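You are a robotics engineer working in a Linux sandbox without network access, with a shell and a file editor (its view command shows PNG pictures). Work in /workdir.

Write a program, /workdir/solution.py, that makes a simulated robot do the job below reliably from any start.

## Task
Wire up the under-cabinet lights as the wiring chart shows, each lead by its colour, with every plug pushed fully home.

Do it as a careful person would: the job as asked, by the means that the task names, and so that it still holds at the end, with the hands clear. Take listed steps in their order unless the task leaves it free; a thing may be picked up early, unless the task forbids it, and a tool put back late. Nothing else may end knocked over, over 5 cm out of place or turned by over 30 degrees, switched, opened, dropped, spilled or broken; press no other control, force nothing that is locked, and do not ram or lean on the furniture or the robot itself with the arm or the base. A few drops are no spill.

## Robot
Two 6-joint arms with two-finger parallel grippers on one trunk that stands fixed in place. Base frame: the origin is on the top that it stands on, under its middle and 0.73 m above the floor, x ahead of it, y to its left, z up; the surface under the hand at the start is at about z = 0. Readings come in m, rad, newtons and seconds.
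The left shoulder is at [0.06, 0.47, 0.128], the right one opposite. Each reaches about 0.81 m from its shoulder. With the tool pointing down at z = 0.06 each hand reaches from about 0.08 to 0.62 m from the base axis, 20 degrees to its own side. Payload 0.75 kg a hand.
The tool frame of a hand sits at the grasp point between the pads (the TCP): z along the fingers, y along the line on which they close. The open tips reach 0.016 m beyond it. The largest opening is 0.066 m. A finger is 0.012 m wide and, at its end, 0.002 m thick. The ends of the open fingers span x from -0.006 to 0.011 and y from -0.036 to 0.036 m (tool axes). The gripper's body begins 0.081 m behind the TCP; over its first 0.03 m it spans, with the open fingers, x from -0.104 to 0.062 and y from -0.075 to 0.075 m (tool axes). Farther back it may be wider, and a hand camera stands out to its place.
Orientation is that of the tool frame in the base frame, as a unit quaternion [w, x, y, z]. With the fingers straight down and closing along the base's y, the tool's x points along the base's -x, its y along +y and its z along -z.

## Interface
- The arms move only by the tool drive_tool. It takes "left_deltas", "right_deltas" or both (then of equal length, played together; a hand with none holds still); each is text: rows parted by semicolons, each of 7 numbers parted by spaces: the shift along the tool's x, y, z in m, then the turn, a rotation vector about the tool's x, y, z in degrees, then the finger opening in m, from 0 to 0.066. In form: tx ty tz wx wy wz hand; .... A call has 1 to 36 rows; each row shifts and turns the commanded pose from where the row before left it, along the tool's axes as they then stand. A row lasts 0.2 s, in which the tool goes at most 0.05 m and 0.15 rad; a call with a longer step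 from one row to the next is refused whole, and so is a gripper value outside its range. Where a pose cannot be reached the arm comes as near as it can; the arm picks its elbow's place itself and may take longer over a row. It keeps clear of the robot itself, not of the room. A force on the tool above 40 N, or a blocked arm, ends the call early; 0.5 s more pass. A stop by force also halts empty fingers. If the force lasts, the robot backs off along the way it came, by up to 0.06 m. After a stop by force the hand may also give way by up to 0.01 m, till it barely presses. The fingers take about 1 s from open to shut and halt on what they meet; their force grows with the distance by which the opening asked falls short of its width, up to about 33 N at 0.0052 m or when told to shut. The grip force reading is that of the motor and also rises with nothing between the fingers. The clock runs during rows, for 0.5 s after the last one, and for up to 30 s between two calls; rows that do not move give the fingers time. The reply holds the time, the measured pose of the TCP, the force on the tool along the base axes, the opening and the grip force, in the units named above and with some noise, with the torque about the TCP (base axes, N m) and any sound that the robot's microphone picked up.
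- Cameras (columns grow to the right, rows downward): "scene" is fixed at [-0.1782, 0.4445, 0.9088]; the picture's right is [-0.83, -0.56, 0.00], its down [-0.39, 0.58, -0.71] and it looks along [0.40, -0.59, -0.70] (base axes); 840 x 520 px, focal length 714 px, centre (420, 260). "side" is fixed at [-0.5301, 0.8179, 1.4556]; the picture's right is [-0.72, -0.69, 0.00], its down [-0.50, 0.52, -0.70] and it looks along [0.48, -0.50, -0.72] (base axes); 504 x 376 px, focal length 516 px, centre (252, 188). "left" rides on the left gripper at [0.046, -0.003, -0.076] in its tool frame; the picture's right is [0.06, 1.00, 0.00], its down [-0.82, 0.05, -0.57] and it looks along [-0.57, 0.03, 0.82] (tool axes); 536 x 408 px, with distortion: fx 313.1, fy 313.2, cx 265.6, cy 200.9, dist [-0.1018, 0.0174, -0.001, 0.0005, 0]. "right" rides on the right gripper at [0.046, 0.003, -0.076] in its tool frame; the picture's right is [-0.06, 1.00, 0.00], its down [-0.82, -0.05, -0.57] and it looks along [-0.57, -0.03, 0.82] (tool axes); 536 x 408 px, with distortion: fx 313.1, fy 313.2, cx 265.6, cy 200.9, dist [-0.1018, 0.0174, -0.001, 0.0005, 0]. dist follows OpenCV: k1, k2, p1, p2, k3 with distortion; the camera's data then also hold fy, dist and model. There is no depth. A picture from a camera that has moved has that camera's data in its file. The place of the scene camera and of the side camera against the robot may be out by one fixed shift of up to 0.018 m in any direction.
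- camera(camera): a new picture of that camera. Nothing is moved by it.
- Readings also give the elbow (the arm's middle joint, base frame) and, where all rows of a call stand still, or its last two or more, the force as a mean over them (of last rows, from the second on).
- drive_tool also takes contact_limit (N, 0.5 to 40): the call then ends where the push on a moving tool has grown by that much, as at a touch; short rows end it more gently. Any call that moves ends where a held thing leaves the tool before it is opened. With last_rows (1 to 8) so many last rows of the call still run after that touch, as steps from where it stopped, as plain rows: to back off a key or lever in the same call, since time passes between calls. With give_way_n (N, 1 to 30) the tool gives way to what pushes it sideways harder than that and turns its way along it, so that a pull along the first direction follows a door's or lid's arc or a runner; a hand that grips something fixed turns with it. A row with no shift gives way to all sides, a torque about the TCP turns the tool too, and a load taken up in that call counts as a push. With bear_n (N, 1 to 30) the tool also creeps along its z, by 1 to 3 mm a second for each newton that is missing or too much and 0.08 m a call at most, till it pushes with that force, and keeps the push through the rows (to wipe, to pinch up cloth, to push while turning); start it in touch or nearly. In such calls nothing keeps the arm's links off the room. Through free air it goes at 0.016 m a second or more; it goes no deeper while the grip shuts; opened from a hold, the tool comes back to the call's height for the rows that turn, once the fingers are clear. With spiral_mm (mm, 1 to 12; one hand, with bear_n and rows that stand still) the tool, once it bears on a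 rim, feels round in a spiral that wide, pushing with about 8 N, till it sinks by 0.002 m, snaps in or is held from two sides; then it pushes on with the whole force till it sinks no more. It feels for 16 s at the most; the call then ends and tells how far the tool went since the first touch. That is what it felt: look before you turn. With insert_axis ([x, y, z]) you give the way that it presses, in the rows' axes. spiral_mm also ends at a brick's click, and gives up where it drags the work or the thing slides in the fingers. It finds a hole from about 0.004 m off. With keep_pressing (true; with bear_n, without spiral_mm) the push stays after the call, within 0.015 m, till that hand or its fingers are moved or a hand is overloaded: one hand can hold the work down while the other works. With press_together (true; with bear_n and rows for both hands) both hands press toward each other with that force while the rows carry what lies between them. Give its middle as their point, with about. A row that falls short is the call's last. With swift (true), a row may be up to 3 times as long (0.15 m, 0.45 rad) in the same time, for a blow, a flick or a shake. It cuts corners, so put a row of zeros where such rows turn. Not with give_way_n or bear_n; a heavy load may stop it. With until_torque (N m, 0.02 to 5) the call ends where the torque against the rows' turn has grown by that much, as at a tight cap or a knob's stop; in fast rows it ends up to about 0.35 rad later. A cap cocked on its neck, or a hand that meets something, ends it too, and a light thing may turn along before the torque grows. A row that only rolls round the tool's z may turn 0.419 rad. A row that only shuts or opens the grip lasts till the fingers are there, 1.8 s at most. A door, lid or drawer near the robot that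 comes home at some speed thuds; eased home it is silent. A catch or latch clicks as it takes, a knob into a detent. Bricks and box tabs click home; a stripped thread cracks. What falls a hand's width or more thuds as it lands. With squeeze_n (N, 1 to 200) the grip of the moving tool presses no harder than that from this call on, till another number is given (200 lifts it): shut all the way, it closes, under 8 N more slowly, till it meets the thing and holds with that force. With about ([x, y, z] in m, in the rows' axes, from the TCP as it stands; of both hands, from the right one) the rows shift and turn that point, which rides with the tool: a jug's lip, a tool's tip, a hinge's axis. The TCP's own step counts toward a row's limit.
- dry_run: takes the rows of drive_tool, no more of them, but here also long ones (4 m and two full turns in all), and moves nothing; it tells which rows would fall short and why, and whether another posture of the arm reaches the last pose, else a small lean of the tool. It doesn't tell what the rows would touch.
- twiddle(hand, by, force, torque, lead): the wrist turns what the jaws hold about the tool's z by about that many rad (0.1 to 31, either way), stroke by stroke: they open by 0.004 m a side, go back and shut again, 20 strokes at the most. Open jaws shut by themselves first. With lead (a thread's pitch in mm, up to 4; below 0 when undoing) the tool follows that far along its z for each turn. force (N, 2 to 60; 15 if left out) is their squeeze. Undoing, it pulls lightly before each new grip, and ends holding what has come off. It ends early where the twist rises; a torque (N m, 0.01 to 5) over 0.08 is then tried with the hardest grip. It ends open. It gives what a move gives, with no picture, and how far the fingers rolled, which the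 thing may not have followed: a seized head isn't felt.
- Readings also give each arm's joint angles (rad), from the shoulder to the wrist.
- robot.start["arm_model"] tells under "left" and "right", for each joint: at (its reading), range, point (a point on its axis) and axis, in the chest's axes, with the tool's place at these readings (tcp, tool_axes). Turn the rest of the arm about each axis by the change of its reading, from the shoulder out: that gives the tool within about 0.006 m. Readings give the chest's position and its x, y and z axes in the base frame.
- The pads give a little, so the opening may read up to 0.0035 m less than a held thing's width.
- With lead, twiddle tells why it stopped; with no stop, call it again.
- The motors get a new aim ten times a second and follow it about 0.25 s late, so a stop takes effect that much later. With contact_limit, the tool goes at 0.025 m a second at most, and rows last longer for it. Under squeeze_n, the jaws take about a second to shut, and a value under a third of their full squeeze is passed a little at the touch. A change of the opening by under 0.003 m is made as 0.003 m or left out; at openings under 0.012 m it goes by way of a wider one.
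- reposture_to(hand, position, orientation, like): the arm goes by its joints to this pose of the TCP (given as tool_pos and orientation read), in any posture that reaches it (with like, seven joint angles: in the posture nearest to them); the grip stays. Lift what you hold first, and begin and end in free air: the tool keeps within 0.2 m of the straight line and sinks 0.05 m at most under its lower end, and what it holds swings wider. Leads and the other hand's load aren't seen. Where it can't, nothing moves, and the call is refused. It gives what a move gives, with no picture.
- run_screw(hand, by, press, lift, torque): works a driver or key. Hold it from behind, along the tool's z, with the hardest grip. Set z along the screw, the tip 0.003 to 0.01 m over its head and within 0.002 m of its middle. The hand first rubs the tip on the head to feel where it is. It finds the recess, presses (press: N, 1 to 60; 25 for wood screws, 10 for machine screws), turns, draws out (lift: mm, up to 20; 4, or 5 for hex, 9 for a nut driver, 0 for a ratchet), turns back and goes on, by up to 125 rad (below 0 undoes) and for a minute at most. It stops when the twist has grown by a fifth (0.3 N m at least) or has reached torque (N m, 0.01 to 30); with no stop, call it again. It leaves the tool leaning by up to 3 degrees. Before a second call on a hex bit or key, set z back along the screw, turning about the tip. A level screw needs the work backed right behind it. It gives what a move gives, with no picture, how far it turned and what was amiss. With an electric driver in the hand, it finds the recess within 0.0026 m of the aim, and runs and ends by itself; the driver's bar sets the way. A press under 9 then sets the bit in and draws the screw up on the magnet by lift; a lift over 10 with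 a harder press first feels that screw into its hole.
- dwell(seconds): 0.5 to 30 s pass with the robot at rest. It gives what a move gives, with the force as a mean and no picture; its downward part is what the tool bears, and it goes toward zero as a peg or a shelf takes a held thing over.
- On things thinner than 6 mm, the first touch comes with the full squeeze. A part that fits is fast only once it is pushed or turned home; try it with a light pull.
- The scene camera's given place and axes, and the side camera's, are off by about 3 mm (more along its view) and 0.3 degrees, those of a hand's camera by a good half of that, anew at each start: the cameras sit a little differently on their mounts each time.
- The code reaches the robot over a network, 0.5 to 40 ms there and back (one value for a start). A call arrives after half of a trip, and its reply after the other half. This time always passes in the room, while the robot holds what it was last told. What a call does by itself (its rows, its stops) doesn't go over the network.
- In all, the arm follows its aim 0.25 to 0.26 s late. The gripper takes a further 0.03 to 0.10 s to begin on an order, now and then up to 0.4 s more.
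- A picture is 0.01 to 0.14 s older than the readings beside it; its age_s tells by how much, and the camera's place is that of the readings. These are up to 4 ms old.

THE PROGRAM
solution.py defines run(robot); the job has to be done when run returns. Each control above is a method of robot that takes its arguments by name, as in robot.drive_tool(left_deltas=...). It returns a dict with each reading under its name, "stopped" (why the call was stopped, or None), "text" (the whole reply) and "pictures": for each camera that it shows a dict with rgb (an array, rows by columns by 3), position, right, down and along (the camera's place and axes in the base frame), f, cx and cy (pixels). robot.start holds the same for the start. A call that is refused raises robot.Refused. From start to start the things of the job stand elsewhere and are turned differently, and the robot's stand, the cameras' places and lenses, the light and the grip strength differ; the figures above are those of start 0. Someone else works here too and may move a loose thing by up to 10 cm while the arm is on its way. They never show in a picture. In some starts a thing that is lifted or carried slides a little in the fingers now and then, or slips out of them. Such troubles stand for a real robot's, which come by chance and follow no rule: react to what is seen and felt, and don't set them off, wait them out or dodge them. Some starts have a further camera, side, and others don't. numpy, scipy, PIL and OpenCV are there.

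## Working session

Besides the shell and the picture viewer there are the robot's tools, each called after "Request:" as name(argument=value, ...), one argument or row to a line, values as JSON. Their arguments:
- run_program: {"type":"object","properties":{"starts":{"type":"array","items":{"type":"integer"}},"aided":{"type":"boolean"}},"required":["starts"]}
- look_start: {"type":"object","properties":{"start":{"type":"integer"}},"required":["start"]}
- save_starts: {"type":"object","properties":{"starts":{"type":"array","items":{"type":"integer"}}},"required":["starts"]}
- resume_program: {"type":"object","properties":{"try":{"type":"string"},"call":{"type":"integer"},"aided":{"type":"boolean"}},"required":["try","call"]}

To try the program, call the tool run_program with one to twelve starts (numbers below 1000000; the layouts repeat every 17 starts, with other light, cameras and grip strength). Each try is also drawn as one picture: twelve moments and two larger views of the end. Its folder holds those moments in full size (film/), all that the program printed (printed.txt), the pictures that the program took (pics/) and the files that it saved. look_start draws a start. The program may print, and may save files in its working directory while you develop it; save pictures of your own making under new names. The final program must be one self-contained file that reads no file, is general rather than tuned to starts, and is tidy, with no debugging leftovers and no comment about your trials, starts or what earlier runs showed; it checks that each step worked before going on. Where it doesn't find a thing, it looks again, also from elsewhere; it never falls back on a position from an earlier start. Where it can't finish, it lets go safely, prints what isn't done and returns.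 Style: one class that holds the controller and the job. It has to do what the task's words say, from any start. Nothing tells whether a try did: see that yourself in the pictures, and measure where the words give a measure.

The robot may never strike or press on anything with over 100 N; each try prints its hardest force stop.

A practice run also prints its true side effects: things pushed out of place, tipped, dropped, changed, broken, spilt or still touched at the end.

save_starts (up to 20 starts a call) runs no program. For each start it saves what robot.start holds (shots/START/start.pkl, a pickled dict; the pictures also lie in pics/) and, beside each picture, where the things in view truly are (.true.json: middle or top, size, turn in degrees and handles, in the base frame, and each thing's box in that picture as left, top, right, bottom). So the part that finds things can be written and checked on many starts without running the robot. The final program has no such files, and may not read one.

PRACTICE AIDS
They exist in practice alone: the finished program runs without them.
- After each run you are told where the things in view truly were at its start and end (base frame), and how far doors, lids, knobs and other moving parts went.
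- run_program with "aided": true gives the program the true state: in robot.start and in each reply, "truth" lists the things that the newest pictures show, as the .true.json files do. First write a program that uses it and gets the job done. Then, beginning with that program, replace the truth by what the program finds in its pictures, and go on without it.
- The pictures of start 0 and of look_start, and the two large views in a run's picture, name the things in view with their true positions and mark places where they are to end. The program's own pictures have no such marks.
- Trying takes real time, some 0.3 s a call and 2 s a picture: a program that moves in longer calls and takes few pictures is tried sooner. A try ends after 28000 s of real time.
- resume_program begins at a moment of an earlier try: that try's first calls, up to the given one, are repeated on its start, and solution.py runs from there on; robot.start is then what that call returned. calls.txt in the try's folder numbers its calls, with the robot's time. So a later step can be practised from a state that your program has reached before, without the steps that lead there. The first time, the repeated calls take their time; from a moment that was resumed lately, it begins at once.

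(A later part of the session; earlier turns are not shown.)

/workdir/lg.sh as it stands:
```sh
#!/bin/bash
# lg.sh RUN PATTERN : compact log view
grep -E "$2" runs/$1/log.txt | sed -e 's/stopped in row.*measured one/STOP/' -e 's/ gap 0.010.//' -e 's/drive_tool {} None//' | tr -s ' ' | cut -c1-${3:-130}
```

View /workdir/v/s.png

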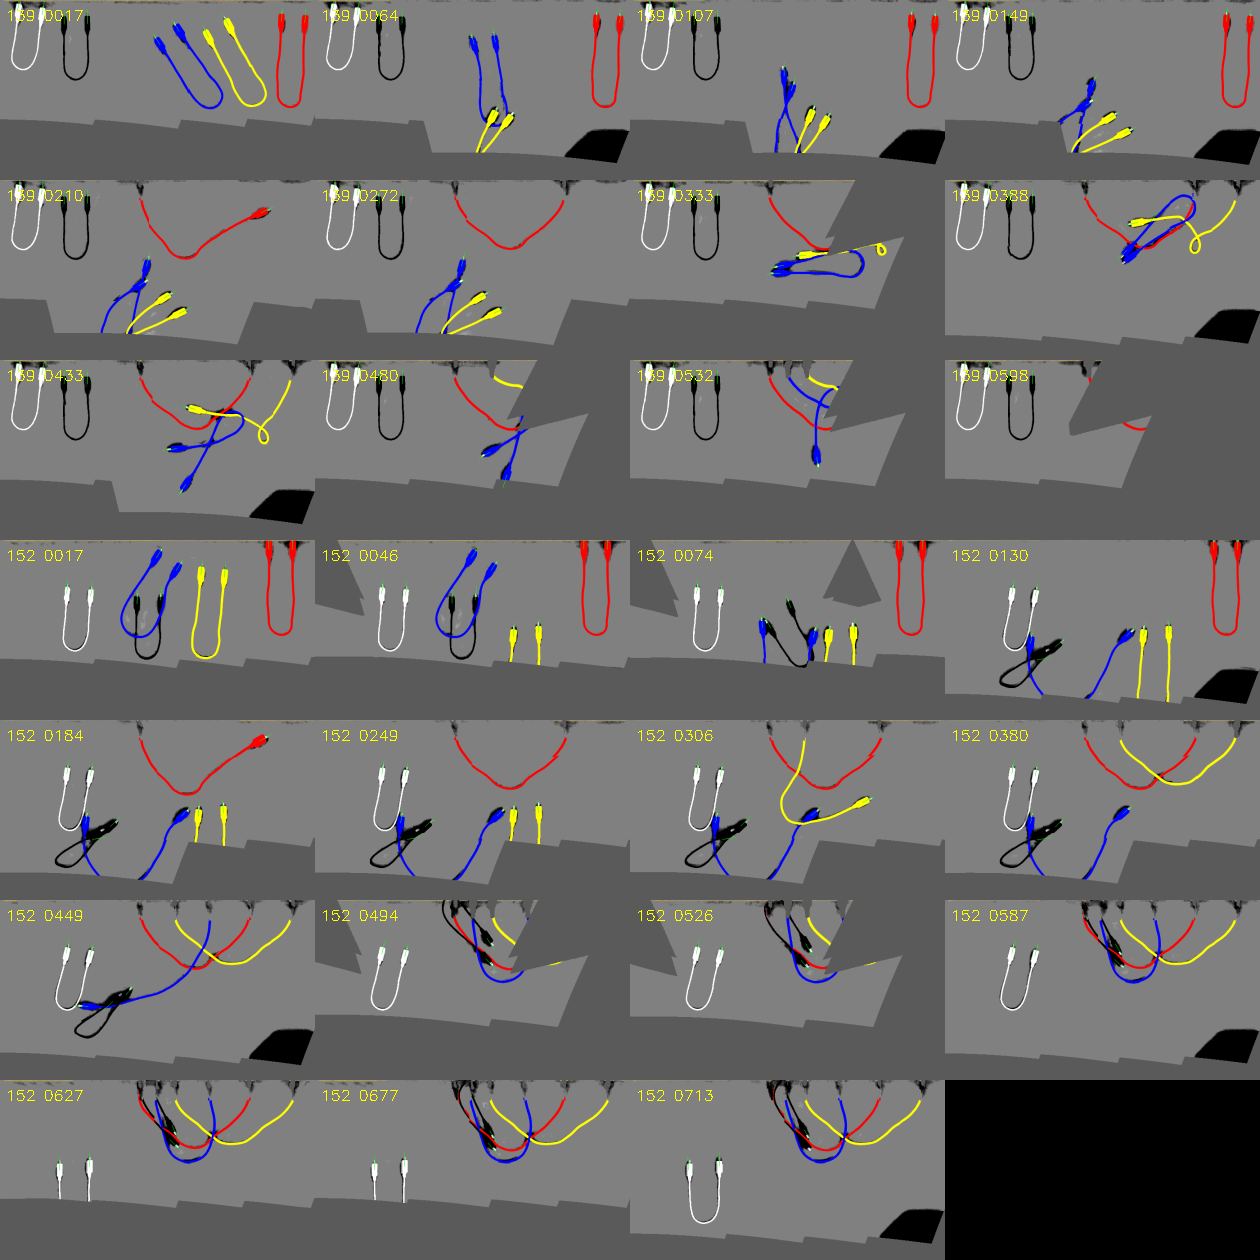

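```bash
cd /workdir; ./lg.sh 015_start185 "CHOOSE|DRAW|TROUBLE|SNAG|PUSHED|PRESS|HIDDEN|END|SHORT|EMPTY" 100 | sed -e 's/cable [0-9]* ideal//' -e 's/ right.*//' -e 's/ left.*//' -e 's/\.[0-9]//g' | awk '$1<2330' | cut -c1-80 | paste - - | column -t -s$'\t' | cut -c1-165
```

```text
bash: column: command not found
```

```bash
cd /workdir; cat > maps2.py <<'E'
# maps2.py scale cols RUN:a:b ... : sheet of the survey maps
import glob,cv2,numpy as np,sys
sc=float(sys.argv[1]); c=int(sys.argv[2]); ims=[]
for spec in sys.argv[3:]:
    r,a,b=spec.split(':')
    for f in sorted(glob.glob(f'runs/{r}/map_*_s.png')):
        if int(a)<=int(f.split('_')[-2])<=int(b):
            im=cv2.resize(cv2.imread(f)[:440,110:830],None,fx=sc,fy=sc,interpolation=cv2.INTER_AREA); cv2.putText(im,r[-3:]+' '+f[-10:-6],(5,im.shape[0]-5),0,.5,(0,255,255),1); im[-1]=im[:,-1:][0]=0; ims.append(im)
while len(ims)%c: ims.append(0*ims[0])
cv2.imwrite('v/s.png',np.vstack([np.hstack(ims[i:i+c]) for i in range(0,len(ims),c)]))
E
python3 maps2.py 0.42 5 015_start185:0:1500
```

```text
(no output)
```

View /workdir/v/s.png

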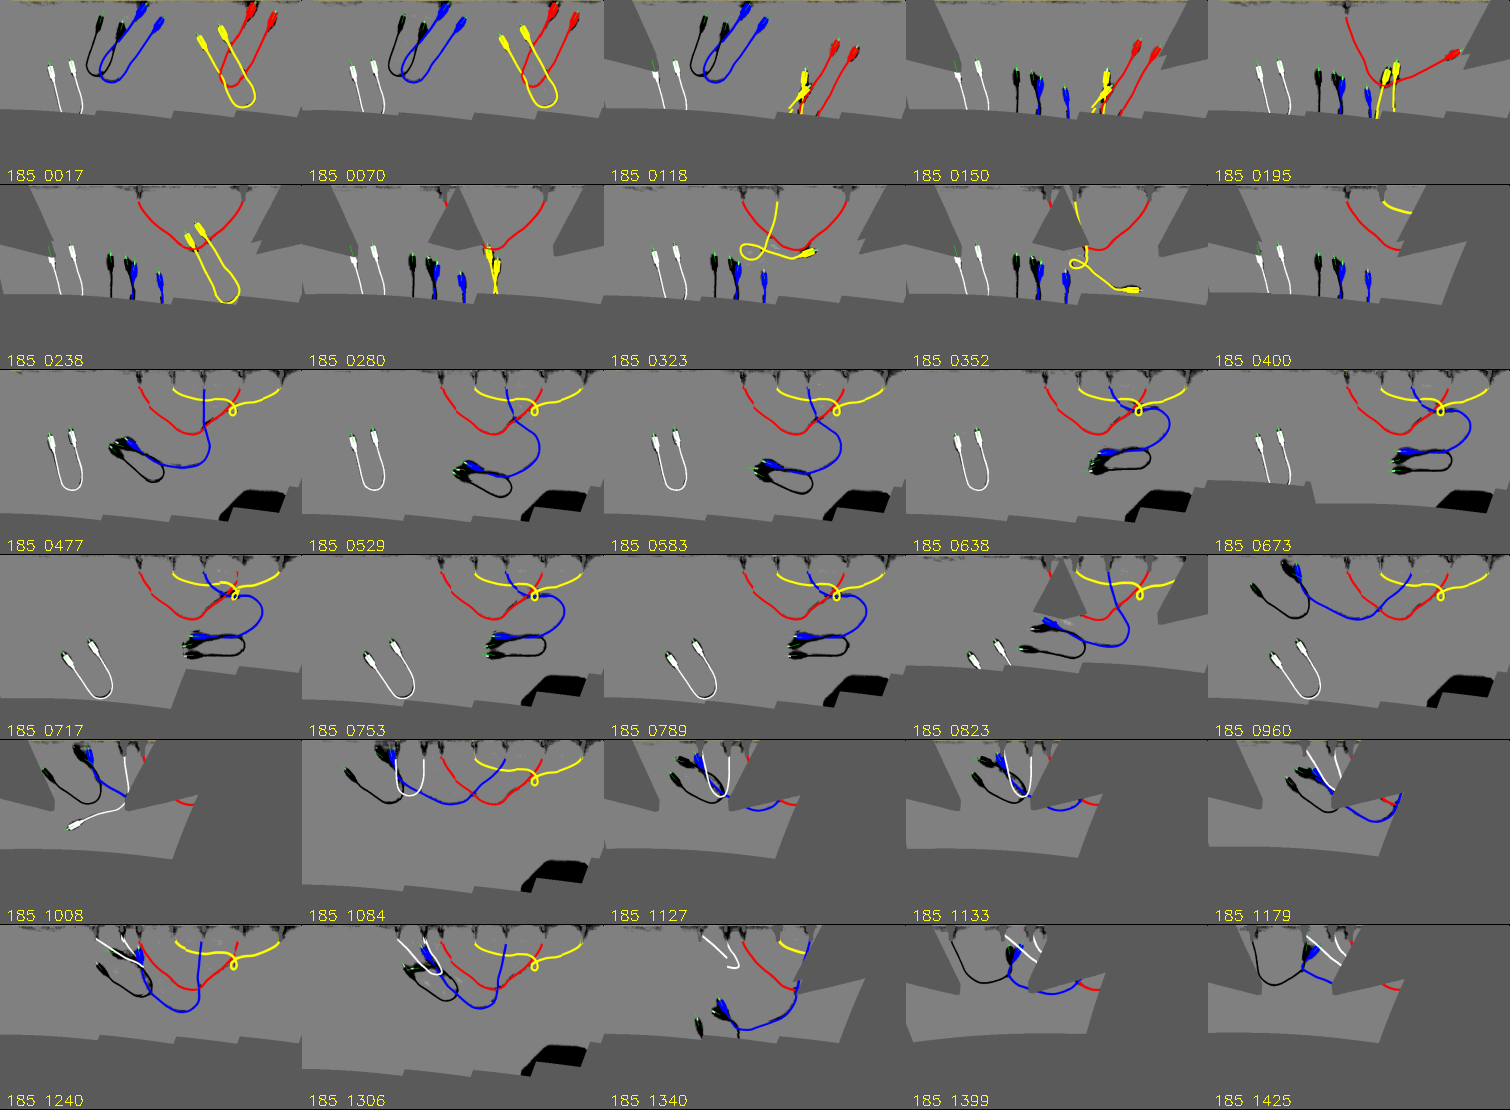

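```bash
cd /workdir && ls && cp -r src src_v6 && wc -l src/*.py && cat src/a_geom.py
```

```text
build.py
cal1.py
cal2.py
cal3.py
dev
explib.py
g0.py
k1.py
k2.py
k3.py
kin.py
lag.pkl
lay.pkl
lg.sh
lib.py
m2.py
maps.py
maps2.py
mont.py
ov.py
params.pkl
params2.pkl
pics
poses.pkl
pv.py
rail.py
rg.sh
runs
shots
solution.py
src
src_v1
src_v2
src_v3
src_v4
src_v5
start0
t1.py
t10.py
t11.py
t12.py
t13.py
t14.py
t15.py
t16.py
t17.py
t18.py
t19.py
t2.py
t20.py
t21.py
t22.py
t23.py
t24.py
t25.py
t26.py
t27.py
t28.py
t29.py
t3.py
t30.py
t31.py
t32.py
t33.py
t34.py
t35.py
t36.py
t37.py
t38.py
t39.py
t4.py
t40.py
t41.py
t42.py
t43.py
t44.py
t45.py
t46.py
t47.py
t5.py
t6.py
t7.py
t8.py
t9.py
v
vis.py
vw.py
z.py
  257 src/a_geom.py
  333 src/b_vision.py
  185 src/b_wtable.py
  353 src/c_control.py
  510 src/d_job.py
    4 src/z_run.py
 1642 total
"""Wire up the under-cabinet lights: five leads, ten plugs, each pushed fully home.

All places are kept in the rail's frame: x runs into the sockets from the devices' front
faces, y along the rail to the robot's left, z up from the table.  A plug's frame has its
origin in the middle of the plug's body and x toward the pin.
"""
from collections import Counter
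from itertools import product
from types import SimpleNamespace as Record

import cv2
import numpy as np
from scipy import ndimage
from scipy.spatial.transform import Rotation

# The wiring chart: lead colour -> its two sockets, the left one first.
CHART = {
    "black": ("supply out", "dimmer in"),
    "white": ("dimmer out", "splitter in"),
    "red": ("splitter A", "range light"),
    "blue": ("splitter B", "sink light"),
    "yellow": ("splitter C", "pantry light"),
}
LEAD_FOR = {socket: colour for colour, sockets in CHART.items() for socket in sockets}
# The length of each lead, between the middles of its plugs.
LEAD_LENGTH = {"black": 0.258, "white": 0.258, "red": 0.382, "blue": 0.382, "yellow": 0.382}

# The rail and its devices: (low corner, high corner, edge radius, colour).
WOOD, TABLE = (140, 110, 62), (125, 128, 132)
DARK, GREY, WHITE = (22, 22, 24), (95, 100, 110), (200, 200, 200)
RAIL_PARTS = [
    ((-0.0008, -0.3284, 0.0014), (0.0793, 0.3658, 0.0118), 0.0003, WOOD),
    ((0.0, 0.2347, 0.0118), (0.0605, 0.3496, 0.0481), 0.0046, DARK),
    ((0.0, 0.1419, 0.0118), (0.0556, 0.2221, 0.0472), 0.0046, GREY),
    ((0.0, -0.0424, 0.0118), (0.0509, 0.1226, 0.0461), 0.0046, DARK),
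    ((0.0, -0.1273, 0.012), (0.0691, -0.0587, 0.0467), 0.0046, WHITE),
    ((0.0, -0.2193, 0.012), (0.0691, -0.1507, 0.0467), 0.0046, WHITE),
    ((0.0, -0.3113, 0.012), (0.0691, -0.2427, 0.0467), 0.0046, WHITE),
]
RAIL = Record(**{key: np.array(values, float)
                 for key, values in zip(("lo", "hi", "radius", "colour"), zip(*RAIL_PARTS))})
SOCKET_HEIGHT, HOLE_RADIUS, RING_RADIUS = 0.026, 0.00325, 0.004
SOCKETS = {name: np.array([0.0, y, SOCKET_HEIGHT]) for name, y in {
    "supply out": 0.277, "dimmer in": 0.202, "dimmer out": 0.162,
    "splitter in": 0.100, "splitter A": 0.060, "splitter B": 0.020, "splitter C": -0.020,
    "sink light": -0.093, "range light": -0.185, "pantry light": -0.277}.items()}

# A plug: a square body, the pin ahead of it and a conical strain relief behind it.
HALF_LENGTH, HALF_WIDTH, PIN_LENGTH = 0.013, 0.006, 0.010
BODY = Record(lo=-np.array([[0.0134, 0.00595, 0.00595]]), hi=np.array([[0.0133, 0.00595, 0.00595]]),
              radius=np.array([0.0015]))
RELIEF = ((-0.013, 0.00445), (-0.023, 0.00297))
CREASE = np.array([(-0.0134, y, 0.0046) for y in np.linspace(-0.004, 0.004, 8)])
TIP = np.array([HALF_LENGTH + PIN_LENGTH, 0.0, 0.0])
PLUG_PARTS = [np.array([signs * (BODY.hi[0] - 0.0008 * (1 - axis))
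                        for signs in product((1, -1), repeat=3) for axis in np.eye(3)])]
PLUG_PARTS += [np.array([(x, r * np.cos(a), r * np.sin(a)) for x, r in ends for a in np.arange(12) * np.pi / 6])
               for ends in (RELIEF, ((-0.023, 0.0018), (-0.038, 0.0018)), ((0.013, 0.0028), (0.023, 0.0028)))]
# The mix of R, G and B in which a lead stands out.
HUES = {"red": (1, -0.5, -0.5), "blue": (-1, 0, 1), "yellow": (0.5, 0.5, -1),
        "white": (0.1, 0.3, 0.6), "black": (-0.34, -0.33, -0.33)}

# The outline of a finger as the hand's camera sees it (tool axes, y from the pad outward).
FINGER = np.array([[0.0157, 0.0264, -0.027], [0.0085, 0.0027, 0.016], [0.0085, 0, 0.016], [-0.0012, 0, 0.016],
                   [-0.025, 0.006, -0.055], [-0.033, 0.008, -0.075], [-0.033, 0.09, -0.075],
                   [0.0157, 0.09, -0.027]])
PAD_MIDDLE, FINGER_HEEL, FINGER_END = 0.0037, 0.0085, 0.016
OPEN, NARROW = 0.066, 0.024
JOINTS = [0, 1, 3, 4, 5, 6]
# How stiff the joints are, in N m per rad, and how far friction makes them trail their commands.
STIFFNESS = np.array([65.0, 265.0, 260.0, 60.0, 240.0, 45.0])
FRICTION = np.array([0.0035, 0.013, 0.0065, 0.0035, 0.0035, 0.0035])

# Boxes that the hand keeps clear of: the chart, the bench on the right, the plumbing parts on the left.
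SURROUNDINGS = [((0.095, -0.4, 0.0), (0.3, 0.4, 0.18)), ((-0.22, -0.9, 0.0), (0.5, -0.362, 0.175)),
                ((-0.24, 0.435, 0.0), (-0.075, 1.0, 0.105)), ((-0.24, 0.44, 0.0), (0.3, 1.0, 0.06)),
                ((-0.24, 0.53, 0.0), (0.3, 1.0, 0.105))]


# ---------------------------------------------------------------- poses and kinematics

def pose(rotation=np.eye(3), place=(0, 0, 0)):
    matrix = np.eye(4)
    matrix[:3, :3], matrix[:3, 3] = rotation, place
    return matrix


def turn(axes, angles):
    return Rotation.from_euler(axes, angles, degrees=True).as_matrix()


def nearest_rotation(columns):
    left, _, right = np.linalg.svd(np.column_stack(columns))
    return left @ right


def inv(matrix):
    return pose(matrix[:3, :3].T, -matrix[:3, :3].T @ matrix[:3, 3])


def twist(vector):
    return pose(cv2.Rodrigues(np.array(vector[3:6], float))[0], vector[:3])


def untwist(matrix):
    return np.r_[matrix[:3, 3], Rotation.from_matrix(matrix[:3, :3]).as_rotvec()]


def apply(matrix, points):
    return np.asarray(points) @ matrix[:3, :3].T + matrix[:3, 3]


def shifted(matrix, by):
    return pose(place=by) @ matrix


def swung(matrix, pivot, rotation):
    """A pose turned about a point by a rotation vector."""
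    return twist(np.r_[pivot, rotation]) @ shifted(matrix, -pivot)


def unit(vectors):
    return vectors / (np.linalg.norm(vectors, axis=-1, keepdims=True) + 1e-12)


def heading(matrix):
    """Where a frame's x axis points on the table, in degrees."""
    return np.degrees(np.arctan2(matrix[1, 0], matrix[0, 0]))


def tool_pose(place, yaw=0.0, tilt=0.0):
    """Fingers down, leaning forward by tilt, the whole turned by yaw."""
    return pose(turn("ZY", [yaw, -tilt]) @ np.diag([-1.0, 1.0, -1.0]), place)


def make_chain(model, chest):
    points = np.array(model["point"])[JOINTS] + chest
    chain = Record(at=np.array(model["at"])[JOINTS], range=np.array(model["range"])[JOINTS],
                   axes=unit(np.array(model["axis"])[JOINTS]), points=points,
                   tool=pose(nearest_rotation(model["tool_axes"]), np.array(model["tcp"]) + chest),
                   shoulder=points[1], wrist=points[4])
    chain.upper = np.linalg.norm(points[2] - points[1])
    chain.fore = np.linalg.norm(points[4] - points[2])
    chain.wrist_in_tool = apply(inv(chain.tool), chain.wrist)
    straight = forward(chain, chain.at * [1, 1, 1, 0, 0, 0])
    chain.roll_signs = np.sign([chain.axes[3] @ straight[:3, 2], chain.axes[5] @ chain.tool[:3, 2]])
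    return chain


def forward(chain, joints):
    total = np.eye(4)
    for axis, point, angle in zip(chain.axes, chain.points, joints - chain.at):
        rotation = cv2.Rodrigues(axis * angle)[0]
        total = total @ pose(rotation, point - rotation @ point)
    return total @ chain.tool


def arm_angles(chain, wrist):
    """Azimuth, upper arm's fall and elbow's bend that put the wrist at that place."""
    offset = wrist - chain.shoulder
    span = np.linalg.norm(offset)
    bend = (span ** 2 - chain.upper ** 2 - chain.fore ** 2) / (2 * chain.upper * chain.fore)
    rise = (span ** 2 + chain.upper ** 2 - chain.fore ** 2) / (2 * chain.upper * span)
    return np.array([np.arctan2(offset[1], offset[0]) * np.sign(chain.axes[0, 2]),
                     -np.arcsin(offset[2] / span) - np.arccos(np.clip(rise, -1, 1)),
                     np.arccos(np.clip(bend, -1, 1))])


def backward(chain, tool):
    """The joint angles for a tool pose, with the elbow up and the wrist bent down."""
    joints = ideal_backward(chain, tool)
    return 2 * joints - ideal_backward(chain, forward(chain, joints))


def ideal_backward(chain, tool):
    joints = np.zeros(6)
    joints[:3] = (chain.at[:3] + arm_angles(chain, apply(tool, chain.wrist_in_tool))
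                  - arm_angles(chain, chain.wrist))
    rest = forward(chain, joints)[:3, :3].T @ tool[:3, :3]
    joints[3] = chain.roll_signs[0] * np.arctan2(rest[1, 2], rest[0, 2])
    joints[4] = np.arccos(np.clip(rest[2, 2], -1, 1))
    joints[5] = chain.roll_signs[1] * np.arctan2(rest[2, 1], -rest[2, 0])
    return joints


def jacobian(function, at, step=1e-5):
    value = function(at)
    return np.column_stack([(function(at + step * e) - value) / step for e in np.eye(len(at))])


def grasp(tilt, along, clearance):
    """The hand's pose in a lying plug's frame, with the finger ends that far over the table."""
    sin, cos = np.sin(np.radians(tilt)), np.cos(np.radians(tilt))
    height = clearance - HALF_WIDTH + FINGER_END * cos + max(FINGER_HEEL * sin, FINGER[3, 0] * sin)
    return tool_pose((along + PAD_MIDDLE / cos - height * sin / cos, 0, height), 0, tilt)


def lying(x, y, yaw):
    return pose(turn("z", yaw), (x, y, HALF_WIDTH))


def upright(plug):
    """A plug's pose without as much of its roll as the fingers take out when they close."""
    yaw, pitch, roll = Rotation.from_matrix(plug[:3, :3]).as_euler("ZYX", degrees=True)
    roll = (roll + 45) % 90 - 45
    return pose(turn("ZYX", [yaw, pitch, np.sign(roll) * np.clip(abs(roll) - 12, 0, 20)]), plug[:3, 3])


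def seated(socket, depth=PIN_LENGTH):
    """A plug's pose with its pin that deep in a socket."""
    return pose(place=SOCKETS[socket] - TIP + [depth, 0, 0])


def in_loop(place, colour, margin):
    """Is a place on the table within that margin of where a lead hangs once it is plugged in?"""
    left, right = (SOCKETS[socket][1] for socket in CHART[colour])
    depth = 0.036 + np.sqrt((LEAD_LENGTH[colour] / 2 - 0.023) ** 2 - ((left - right) / 2) ** 2)
    return place[0] > -depth - margin and right - margin < place[1] < left + margin


def apart(a, b):
    return np.linalg.norm(a[:2, 3] - b[:2, 3])


def withdrawn(tool, by):
    return tool @ pose(place=(0, 0, -by))


def hand_points(opening):
    """Points on the fingers and on the gripper's body."""
    fingers = [(x, side * (opening / 2 + y), FINGER_END - rise)
               for rise in np.arange(0, 0.06, 0.004) for side in (1, -1)
               for x in np.linspace(FINGER[3, 0] - 0.335 * rise, FINGER_HEEL + 0.17 * rise, 4)
               for y in np.linspace(0, min(0.0027 + 0.55 * rise, 0.028), 3)]
    bar = product(np.linspace(-0.03, 0.03, 4), np.linspace(-0.075, 0.075, 11), (-0.081, -0.111))
    spine = product(np.linspace(-0.11, 0.065, 11), (-0.025, 0, 0.025), (-0.081, -0.111))
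    camera = product((0.035, 0.065), (-0.02, 0.02), (-0.068,))
    return np.array([*fingers, *bar, *spine, *camera])


HAND = hand_points(NARROW)


def astride(plug, hold):
    """The hand's pose for a hold on a plug, drawn back if a finger would meet the table."""
    tool = upright(plug) @ hold
    return withdrawn(tool, max(-apply(tool, HAND)[:, 2].min(), 0))


def plug_box(socket):
    return SOCKETS[socket] + [(-0.036, -HALF_WIDTH, -HALF_WIDTH), (0, HALF_WIDTH, HALF_WIDTH)]


def gap_to(points, boxes):
    """How near the points come to the boxes."""
    low, high = np.moveaxis(np.array(boxes), 1, 0)
    return np.maximum(low - points[:, None], points[:, None] - high).max(2).min()
```

```bash
cd /workdir && cat src/b_vision.py
```

```text
# ---------------------------------------------------------------- pictures

def make_view(picture):
    rgb = picture["rgb"].astype(np.float32)
    return Record(rgb=rgb, hidden=np.zeros(rgb.shape[:2], np.float32),
                  focal=np.array([picture["f"], picture.get("fy", picture["f"])]),
                  centre=np.array([picture["cx"], picture["cy"]]),
                  dist=np.array(picture.get("dist", np.zeros(5)), float),
                  given=pose(nearest_rotation([picture[k] for k in ("right", "down", "along")]),
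                             picture["position"]))


def project(view, points):
    """Pixels of points given in the camera's frame."""
    flat = np.clip(points[..., :2] / np.maximum(points[..., 2:], 1e-3), -1.6, 1.6)
    x, y = flat[..., 0], flat[..., 1]
    k1, k2, p1, p2, k3 = view.dist
    r = x * x + y * y
    gain = 1 + r * (k1 + r * (k2 + r * k3))
    bent = np.stack([x * gain + 2 * p1 * x * y + p2 * (r + 2 * x * x),
                     y * gain + p1 * (r + 2 * y * y) + 2 * p2 * x * y], -1)
    return bent * view.focal + view.centre


def sample(image, pixels):
    flat = pixels.reshape(-1, 2).astype(np.float32)
    padded = np.concatenate([flat, np.zeros((1024 - len(flat) % 1024, 2), np.float32)])
    values = cv2.remap(image, padded.reshape(-1, 1024, 2), None, cv2.INTER_LINEAR,
                       borderMode=cv2.BORDER_REPLICATE)
    return values.reshape((-1,) + image.shape[2:])[:len(flat)].reshape(pixels.shape[:-1] + image.shape[2:])


def visible(view, pixels):
    size = np.array(view.hidden.shape[::-1])
    return ((pixels > 1) & (pixels < size - 2)).all(-1) & (sample(view.hidden, pixels) < 0.5)


def disc(radius):
    return cv2.getStructuringElement(cv2.MORPH_ELLIPSE, (2 * radius + 1, 2 * radius + 1))


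def finger_mask(view, mount, opening, margin):
    mask = np.zeros(view.hidden.shape, np.uint8)
    for side in (1, -1):
        corners = (FINGER + [0, opening / 2, 0]) * [1, side, 1]
        outline = np.linspace(corners, np.roll(corners, -1, 0), 8, axis=1).reshape(-1, 3)
        cv2.fillPoly(mask, [project(view, apply(inv(mount), outline)).round().astype(np.int32)], 1)
    return cv2.dilate(mask, disc(margin)).astype(np.float32)


def first_hit(solid, eye, points):
    """Which of the solid's boxes the rays through the points meet first; -1 for none."""
    rays = points - eye
    rays = np.where(np.abs(rays) < 1e-9, 1e-9, rays)[:, None]
    near, far = (solid.lo - eye) / rays, (solid.hi - eye) / rays
    enter, leave = np.minimum(near, far).max(2), np.maximum(near, far).min(2)
    depth = np.where((enter < leave) & (enter > 0), enter, np.inf)
    return np.where(np.isfinite(depth.min(1)), depth.argmin(1), -1)


def contour(solid, eye, step):
    """Points on the outlines of rounded boxes, with their tangents, normals and box numbers."""
    found = []
    for part, (lo, hi, radius) in enumerate(zip(solid.lo, solid.hi, solid.radius)):
        middle, half = (lo + hi) / 2, (hi - lo) / 2
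        for axis in range(3):
            tangent = np.eye(3)[axis]
            count = int(2 * (half[axis] - 0.7 * radius - 0.001) / step) + 1
            along = (np.arange(count) - (count - 1) / 2) * step
            for signs in ((1, 1), (1, -1), (-1, 1), (-1, -1)):
                outward = np.roll((0,) + signs, axis)
                if (outward * (eye - middle) > half).sum() != 1:
                    continue
                points = middle + outward * (half - radius) + along[:, None] * tangent
                normals = unit(np.cross(tangent, points - eye))
                normals *= np.sign(normals @ outward)[:, None]
                found.append(np.column_stack([points + radius * normals, np.tile(tangent, (count, 1)),
                                              normals, np.full(count, part)]))
    found = np.concatenate(found)
    return found[:, :3], found[:, 3:6], found[:, 6:9], found[:, 9].astype(int)


def parabola_peak(before, at, after):
    return np.clip(0.5 * (before - after) / np.minimum(before - 2 * at + after, -1e-9), -1, 1)


def match_edges(view, seen, points, tangents, normals, hues, reach, weight, either=False):
    """Look along each normal for the fall of its hue, or for either a fall or a rise.

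    Gives rows of (point, pixel found, direction in the picture, weight); the weight is zero
    where an edge that should be in view was not found."""
    local = apply(seen, points)
    pixels = project(view, local)
    along = project(view, apply(seen, points + 1e-3 * tangents)) - pixels
    usable = (np.linalg.norm(along, axis=1) > 0.25) & (local[:, 2] > 0.04)
    along = unit(along)
    across = along[:, ::-1] * [-1, 1]
    outward = project(view, apply(seen, points + 1e-3 * normals)) - pixels
    across *= np.sign((across * outward).sum(1))[:, None]
    steps = np.arange(-reach - 3, reach + 3.1, 0.5)
    lines = pixels[:, None] + across[:, None] * steps[:, None]
    usable &= visible(view, lines[:, 2:-2:2]).all(1)
    colours = sum(sample(view.rgb, lines + side * along[:, None]) for side in (-1.5, 0, 1.5)) / 3
    profile = (colours * hues[:, None]).sum(2)
    fall = -2 * ndimage.gaussian_filter1d(profile, 1.5, axis=1, order=1)[:, 5:-5]
    steps = steps[5:-5]
    row = np.arange(len(points))
    merit = fall
    if either:
        fall = np.abs(fall)
        merit = np.minimum(fall, 8) + 0.1 * fall
    best = (merit * (1 - 0.4 * (steps / reach) ** 2))[:, 1:-1].argmax(1) + 1
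    before, at, after = (fall[row, best + k] for k in (-1, 0, 1))
    good = (at > 2.5) & (at >= 0.97 * np.maximum(before, after))
    offsets = steps[best] + 0.5 * parabola_peak(before, at, after)
    weights = weight * good * np.clip(at / 15, 0, 1)
    return np.column_stack([points, pixels + offsets[:, None] * across, across, weights])[usable]


def correlate(patch, weight, model):
    """The normalised correlation with the model over the unhidden part, at each offset."""
    def total(image, kernel):
        return cv2.matchTemplate(image, kernel, cv2.TM_CCORR)

    patch, model, ones = weight * (patch - patch.mean()), model - model.mean(), np.ones_like(model)
    count = total(weight, ones) + 1e-3
    a, b = total(patch, ones), total(weight, model)
    spreads = (total(patch * patch, ones) - a * a / count) * (total(weight, model * model) - b * b / count)
    score = (total(patch, model) - a * b / count) / np.sqrt(np.maximum(spreads, 1.0))
    return score, count / model.size


def match_socket(view, seen, centre, reach):
    """The pixel of an empty socket's middle, or None."""
    pixel = project(view, apply(seen, centre))
    per_mm = project(view, apply(seen, centre + 1e-3 * np.eye(3)[1:])) - pixel
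    coarsest = np.linalg.svd(per_mm)[1][1]
    if coarsest < 0.55 or np.abs(pixel - view.centre).max() > view.centre[0]:
        return None
    cell, half = 0.00025, 22
    slack = int(reach / coarsest * 1e-3 / cell) + 3
    y, z = np.meshgrid(*[np.arange(-half - slack, half + slack + 1) * cell] * 2)
    pixels = project(view, apply(seen, centre + np.stack([0 * y, y, z], -1)))
    radius = np.hypot(y, z)[slack:-slack, slack:-slack]
    face = RAIL.colour[first_hit(RAIL, centre - [0.1, 0, 0], centre[None])[0]].mean()
    model = np.where(radius < HOLE_RADIUS, 8, np.where(radius < RING_RADIUS, 140, face))
    blur = 0.8e-3 / cell / np.linalg.norm(per_mm, axis=1)[::-1]
    model = ndimage.gaussian_filter(model.astype(np.float32), blur, mode="nearest")
    score, shown = correlate(sample(view.rgb, pixels).mean(2), visible(view, pixels).astype(np.float32), model)
    score[shown < 0.35] = 0
    row, column = np.add(np.unravel_index(score[1:-1, 1:-1].argmax(), (2 * slack - 1,) * 2), 1)
    if score[row, column] < 0.8 or score[row - 1:row + 2, column - 1:column + 2].min() <= 0:
        return None
    offset = np.array([0, column - slack + parabola_peak(*score[row, column - 1:column + 2]),
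                       row - slack + parabola_peak(*score[row - 1:row + 2, column])]) * cell
    return project(view, apply(seen, centre + offset))


def match_rail(view, seen, reach, empty):
    """Matches for the outlines of the rail and its devices, and for the empty sockets."""
    eye = inv(seen)[:3, 3]
    points, tangents, normals, parts = contour(RAIL, eye, 0.005)
    behind = first_hit(RAIL, eye, points + 0.002 * normals)
    contrast = RAIL.colour[parts] - np.vstack([RAIL.colour, TABLE])[behind]
    keep = ((first_hit(RAIL, eye, points - 0.001 * normals) == parts)
            & (first_hit(RAIL, eye, points + 0.004 * normals) == behind)
            & (np.linalg.norm(contrast, axis=1) > 50)
            & ~((behind < 0) & (RAIL.colour[parts, 2] > 90)))
    rows = [match_edges(view, seen, points[keep], tangents[keep], normals[keep],
                        unit(contrast[keep]), min(reach, 8), 0.8 if reach < 8 else 0.05)]
    for name in empty:
        pixel = match_socket(view, seen, SOCKETS[name], reach + 1)
        if pixel is not None:
            rows.append([np.r_[SOCKETS[name], pixel, direction, 15.0] for direction in np.eye(2)])
    return np.concatenate(rows)


def match_plug(view, seen, reach, colour):
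    """Matches for the outline of a plug's body and strain relief, and for the top of its rear face."""
    eye = inv(seen)[:3, 3]
    points, tangents, normals, _ = contour(BODY, eye, 0.0012)
    relief = plug_outlines(view, seen)[1]
    pixels = project(view, apply(seen, points))
    keep = np.array([cv2.pointPolygonTest(relief, tuple(p), True) < -2 for p in pixels])
    parts = [(points[keep], tangents[keep], normals[keep])]
    (x0, r0), (x1, r1) = RELIEF
    share = np.linspace(0.1, 0.9, 7)[:, None]
    for side in (1, -1):
        normal = side * unit(np.cross([1, 0, 0], eye))
        points = (x0 + share * (x1 - x0)) * np.array([1, 0, 0]) + (r0 + share * (r1 - r0)) * normal
        points = points[first_hit(BODY, eye, points + 0.001 * normal) < 0]
        tangent = unit(np.array([x1 - x0, 0, 0]) + (r1 - r0) * normal)
        parts.append((points, np.tile(tangent, (len(points), 1)), np.tile(normal, (len(points), 1))))
    points, tangents, normals = (np.concatenate(column) for column in zip(*parts))
    rows = match_edges(view, seen, points, tangents, normals, np.tile(HUES[colour], (len(points), 1)), reach, 2.0,
                       either=colour == "black")
    if unit(eye - CREASE[0])[0] > -0.3:
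        return rows
    tangents, normals, hues = np.tile([[(0, 1, 0)], [(0, 0, -1)], [(0.6, 0.6, 0.6)]], (1, len(CREASE), 1))
    return np.concatenate([rows, match_edges(view, seen, CREASE, tangents, normals, hues, reach, 2.0)])


def match_fingers(view, seen, reach, opening):
    """Matches for the edges of both fingers near their ends."""
    parts = []
    for first, last, normal, share in ((1, 0, (1, 0, 0), np.linspace(0.03, 0.6, 16)),
                                       (2, 3, (0, -1, 0), np.linspace(0.15, 0.85, 6)),
                                       (3, 4, (0, -1, 0), np.linspace(0.03, 0.55, 14))):
        edge = FINGER[last] - FINGER[first]
        points = FINGER[first] + [0, opening / 2, 0] + share[:, None] * edge
        parts += [np.stack(np.broadcast_arrays(points, unit(edge), normal)) * [1, side, 1] for side in (1, -1)]
    points, tangents, normals = np.concatenate(parts, axis=1)
    return match_edges(view, seen, points, tangents, normals, np.tile(HUES["black"], (len(points), 1)), reach, 1.0)


def plug_outlines(view, seen):
    """The convex outlines in the picture of a plug's body, strain relief, cable end and pin."""
    return [cv2.convexHull(project(view, apply(seen, part)).astype(np.float32)) for part in PLUG_PARTS]


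def hide_plug(view, seen, margin):
    mask = np.zeros(view.hidden.shape, np.uint8)
    for outline in plug_outlines(view, seen):
        cv2.fillConvexPoly(mask, outline.round().astype(np.int32), 1)
    view.hidden = np.maximum(view.hidden, cv2.dilate(mask, disc(margin)))


def fit(view, model, mean, covariance, matcher, reaches, start=None):
    """Fit a state to a picture, against its prior.

    model(state) is the thing's pose in the camera's frame, and matcher(pose, reach) gives
    the matches near that pose."""
    precision = np.linalg.inv(covariance)
    state = np.array(mean if start is None else start, float)
    for reach in reaches:
        seen = model(state)
        rows = matcher(seen, reach)
        points, pixels, directions, weights = rows[:, :3], rows[:, 3:5], rows[:, 5:7], rows[:, 7]

        def misses(at):
            return ((project(view, apply(at, points)) - pixels) * directions).sum(1)

        slope = (jacobian(lambda v: misses(seen @ twist(v)), np.zeros(6))
                 @ jacobian(lambda s: untwist(inv(seen) @ model(s)), state))
        for scale in (reach / 2, reach / 4, reach / 6, reach / 8):
            miss = misses(model(state))
            weighted = slope.T * weights / (1 + (miss / max(scale, 0.6)) ** 2)
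            information = weighted @ slope + precision
            state = state - np.linalg.solve(information, weighted @ miss + precision @ (state - mean))
    agree = (np.abs(misses(model(state))) < 1.0) & (weights > 0)
    support, surprise = weights[agree].sum(), np.sqrt((state - mean) @ precision @ (state - mean))
    return Record(state=state, covariance=np.linalg.inv(information), share=agree.sum() / max(len(rows), 1), rows=rows, agree=agree,
                  support=support, surprise=surprise, merit=support - surprise ** 2)


def fit_plug(view, seen, colour, spread, reaches, starts=(np.zeros(6),)):
    """Fit a plug near the pose at which the camera should see it: the best fit from any of the starts."""
    fits = [fit(view, lambda state: seen @ twist(state), np.zeros(6), np.diag(spread ** 2),
                lambda at, reach: match_plug(view, at, reach, colour), reaches, start) for start in starts]
    return max(fits, key=lambda each: each.merit)


def state_for(model, seen, mean, covariance):
    """The likeliest state that gives a pose."""
    state = mean
    for _ in range(3):
        slope = jacobian(lambda s: untwist(inv(seen) @ model(s)), state)
        miss = untwist(inv(seen) @ model(state)) + slope @ (mean - state)
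        state = mean - covariance @ slope.T @ np.linalg.solve(slope @ covariance @ slope.T + 1e-8 * np.eye(6), miss)
    return state


def rail_likeness(view, candidates, blur):
    """How well the picture's colours agree with the rail at each of the candidate poses."""
    seen = candidates[len(candidates) // 2]
    ys = np.arange(-0.36, 0.40, 0.008)
    section = ([(x, 0.0) for x in (-0.02, -0.01, 0.02, 0.05)] + [(0.0, z) for z in (0.005, 0.015, 0.035)]
               + [(x, 0.044) for x in (0.008, 0.02, 0.035)])
    points = np.array([(x, y, z) for x, z in section for y in ys])
    parts = first_hit(RAIL, inv(seen)[:3, 3], points)
    local = apply(seen, points)
    keep = ((parts >= 0) | (points[:, 0] < 0)) & (np.abs(local[:, :2]).max(1) < 1.1 * local[:, 2])
    keep = np.random.default_rng(0).permutation(np.flatnonzero(keep))[:400]
    mix = np.array([[0.33, 2.5], [0.33, 0.0], [0.33, -2.5]], np.float32)
    expected = np.vstack([RAIL.colour, TABLE])[parts[keep]] @ mix
    image = cv2.GaussianBlur(view.rgb, (0, 0), blur) @ mix
    scores = []
    for batch in np.array_split(candidates, len(candidates) // 2000 + 1):
        pixels = project(view, points[keep] @ batch[:, :3, :3].transpose(0, 2, 1) + batch[:, None, :3, 3])
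        weight = visible(view, pixels)[..., None]
        count = weight.sum(1, keepdims=True) + 1e-6
        a, b = ((v - (v * weight).sum(1, keepdims=True) / count) * weight
                for v in (sample(image, pixels), expected))
        score = (a * b).sum((1, 2)) / np.sqrt((a * a).sum((1, 2)) * (b * b).sum((1, 2)) + 1e-6)
        scores.append(score * np.minimum(count[:, 0, 0] / (0.5 * len(keep) + 1), 1))
    return np.concatenate(scores)


def search_rail(view, candidates_at, middle, span, counts, blur):
    """A coarse-to-fine grid search for the rail over three numbers."""
    span = np.array(span, float)
    for _ in range(3):
        axes = [m + np.linspace(-s, s, n) for m, s, n in zip(middle, span, counts)]
        grid = np.stack(np.meshgrid(*axes), -1).reshape(-1, 3)
        scores = rail_likeness(view, candidates_at(grid), blur)
        middle = grid[scores.argmax()]
        span, counts, blur = 3 * span / (np.array(counts) - 1), (7, 7, 7), max(blur / 2, 1)
    return candidates_at(middle[None])[0], scores.max()


def poses(rotations, places):
    matrices = np.tile(np.eye(4), (len(rotations), 1, 1))
    matrices[:, :3, :3], matrices[:, :3, 3] = rotations, places
    return matrices


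def find_rail_on_table(view):
    """The rail's pose in the base frame, roughly, from a fixed camera."""
    def candidates_at(grid):
        return inv(view.given) @ poses(turn("z", grid[:, 2:]), grid * [1, 1, 0])

    seen, score = search_rail(view, candidates_at, (0.45, 0.0, 0.0), (0.24, 0.42, 20), (33, 43, 11), 4)
    return view.given @ seen, score


def aim_at_rail(view, seen, span):
    """The rail's pose in a hand's camera, allowing for an error in the camera's aim."""
    def candidates_at(grid):
        return poses(Rotation.from_rotvec(grid, degrees=True).as_matrix(), 0) @ seen

    return search_rail(view, candidates_at, (0, 0, 0), (span,) * 3, (15, 15, 9), 3)
```

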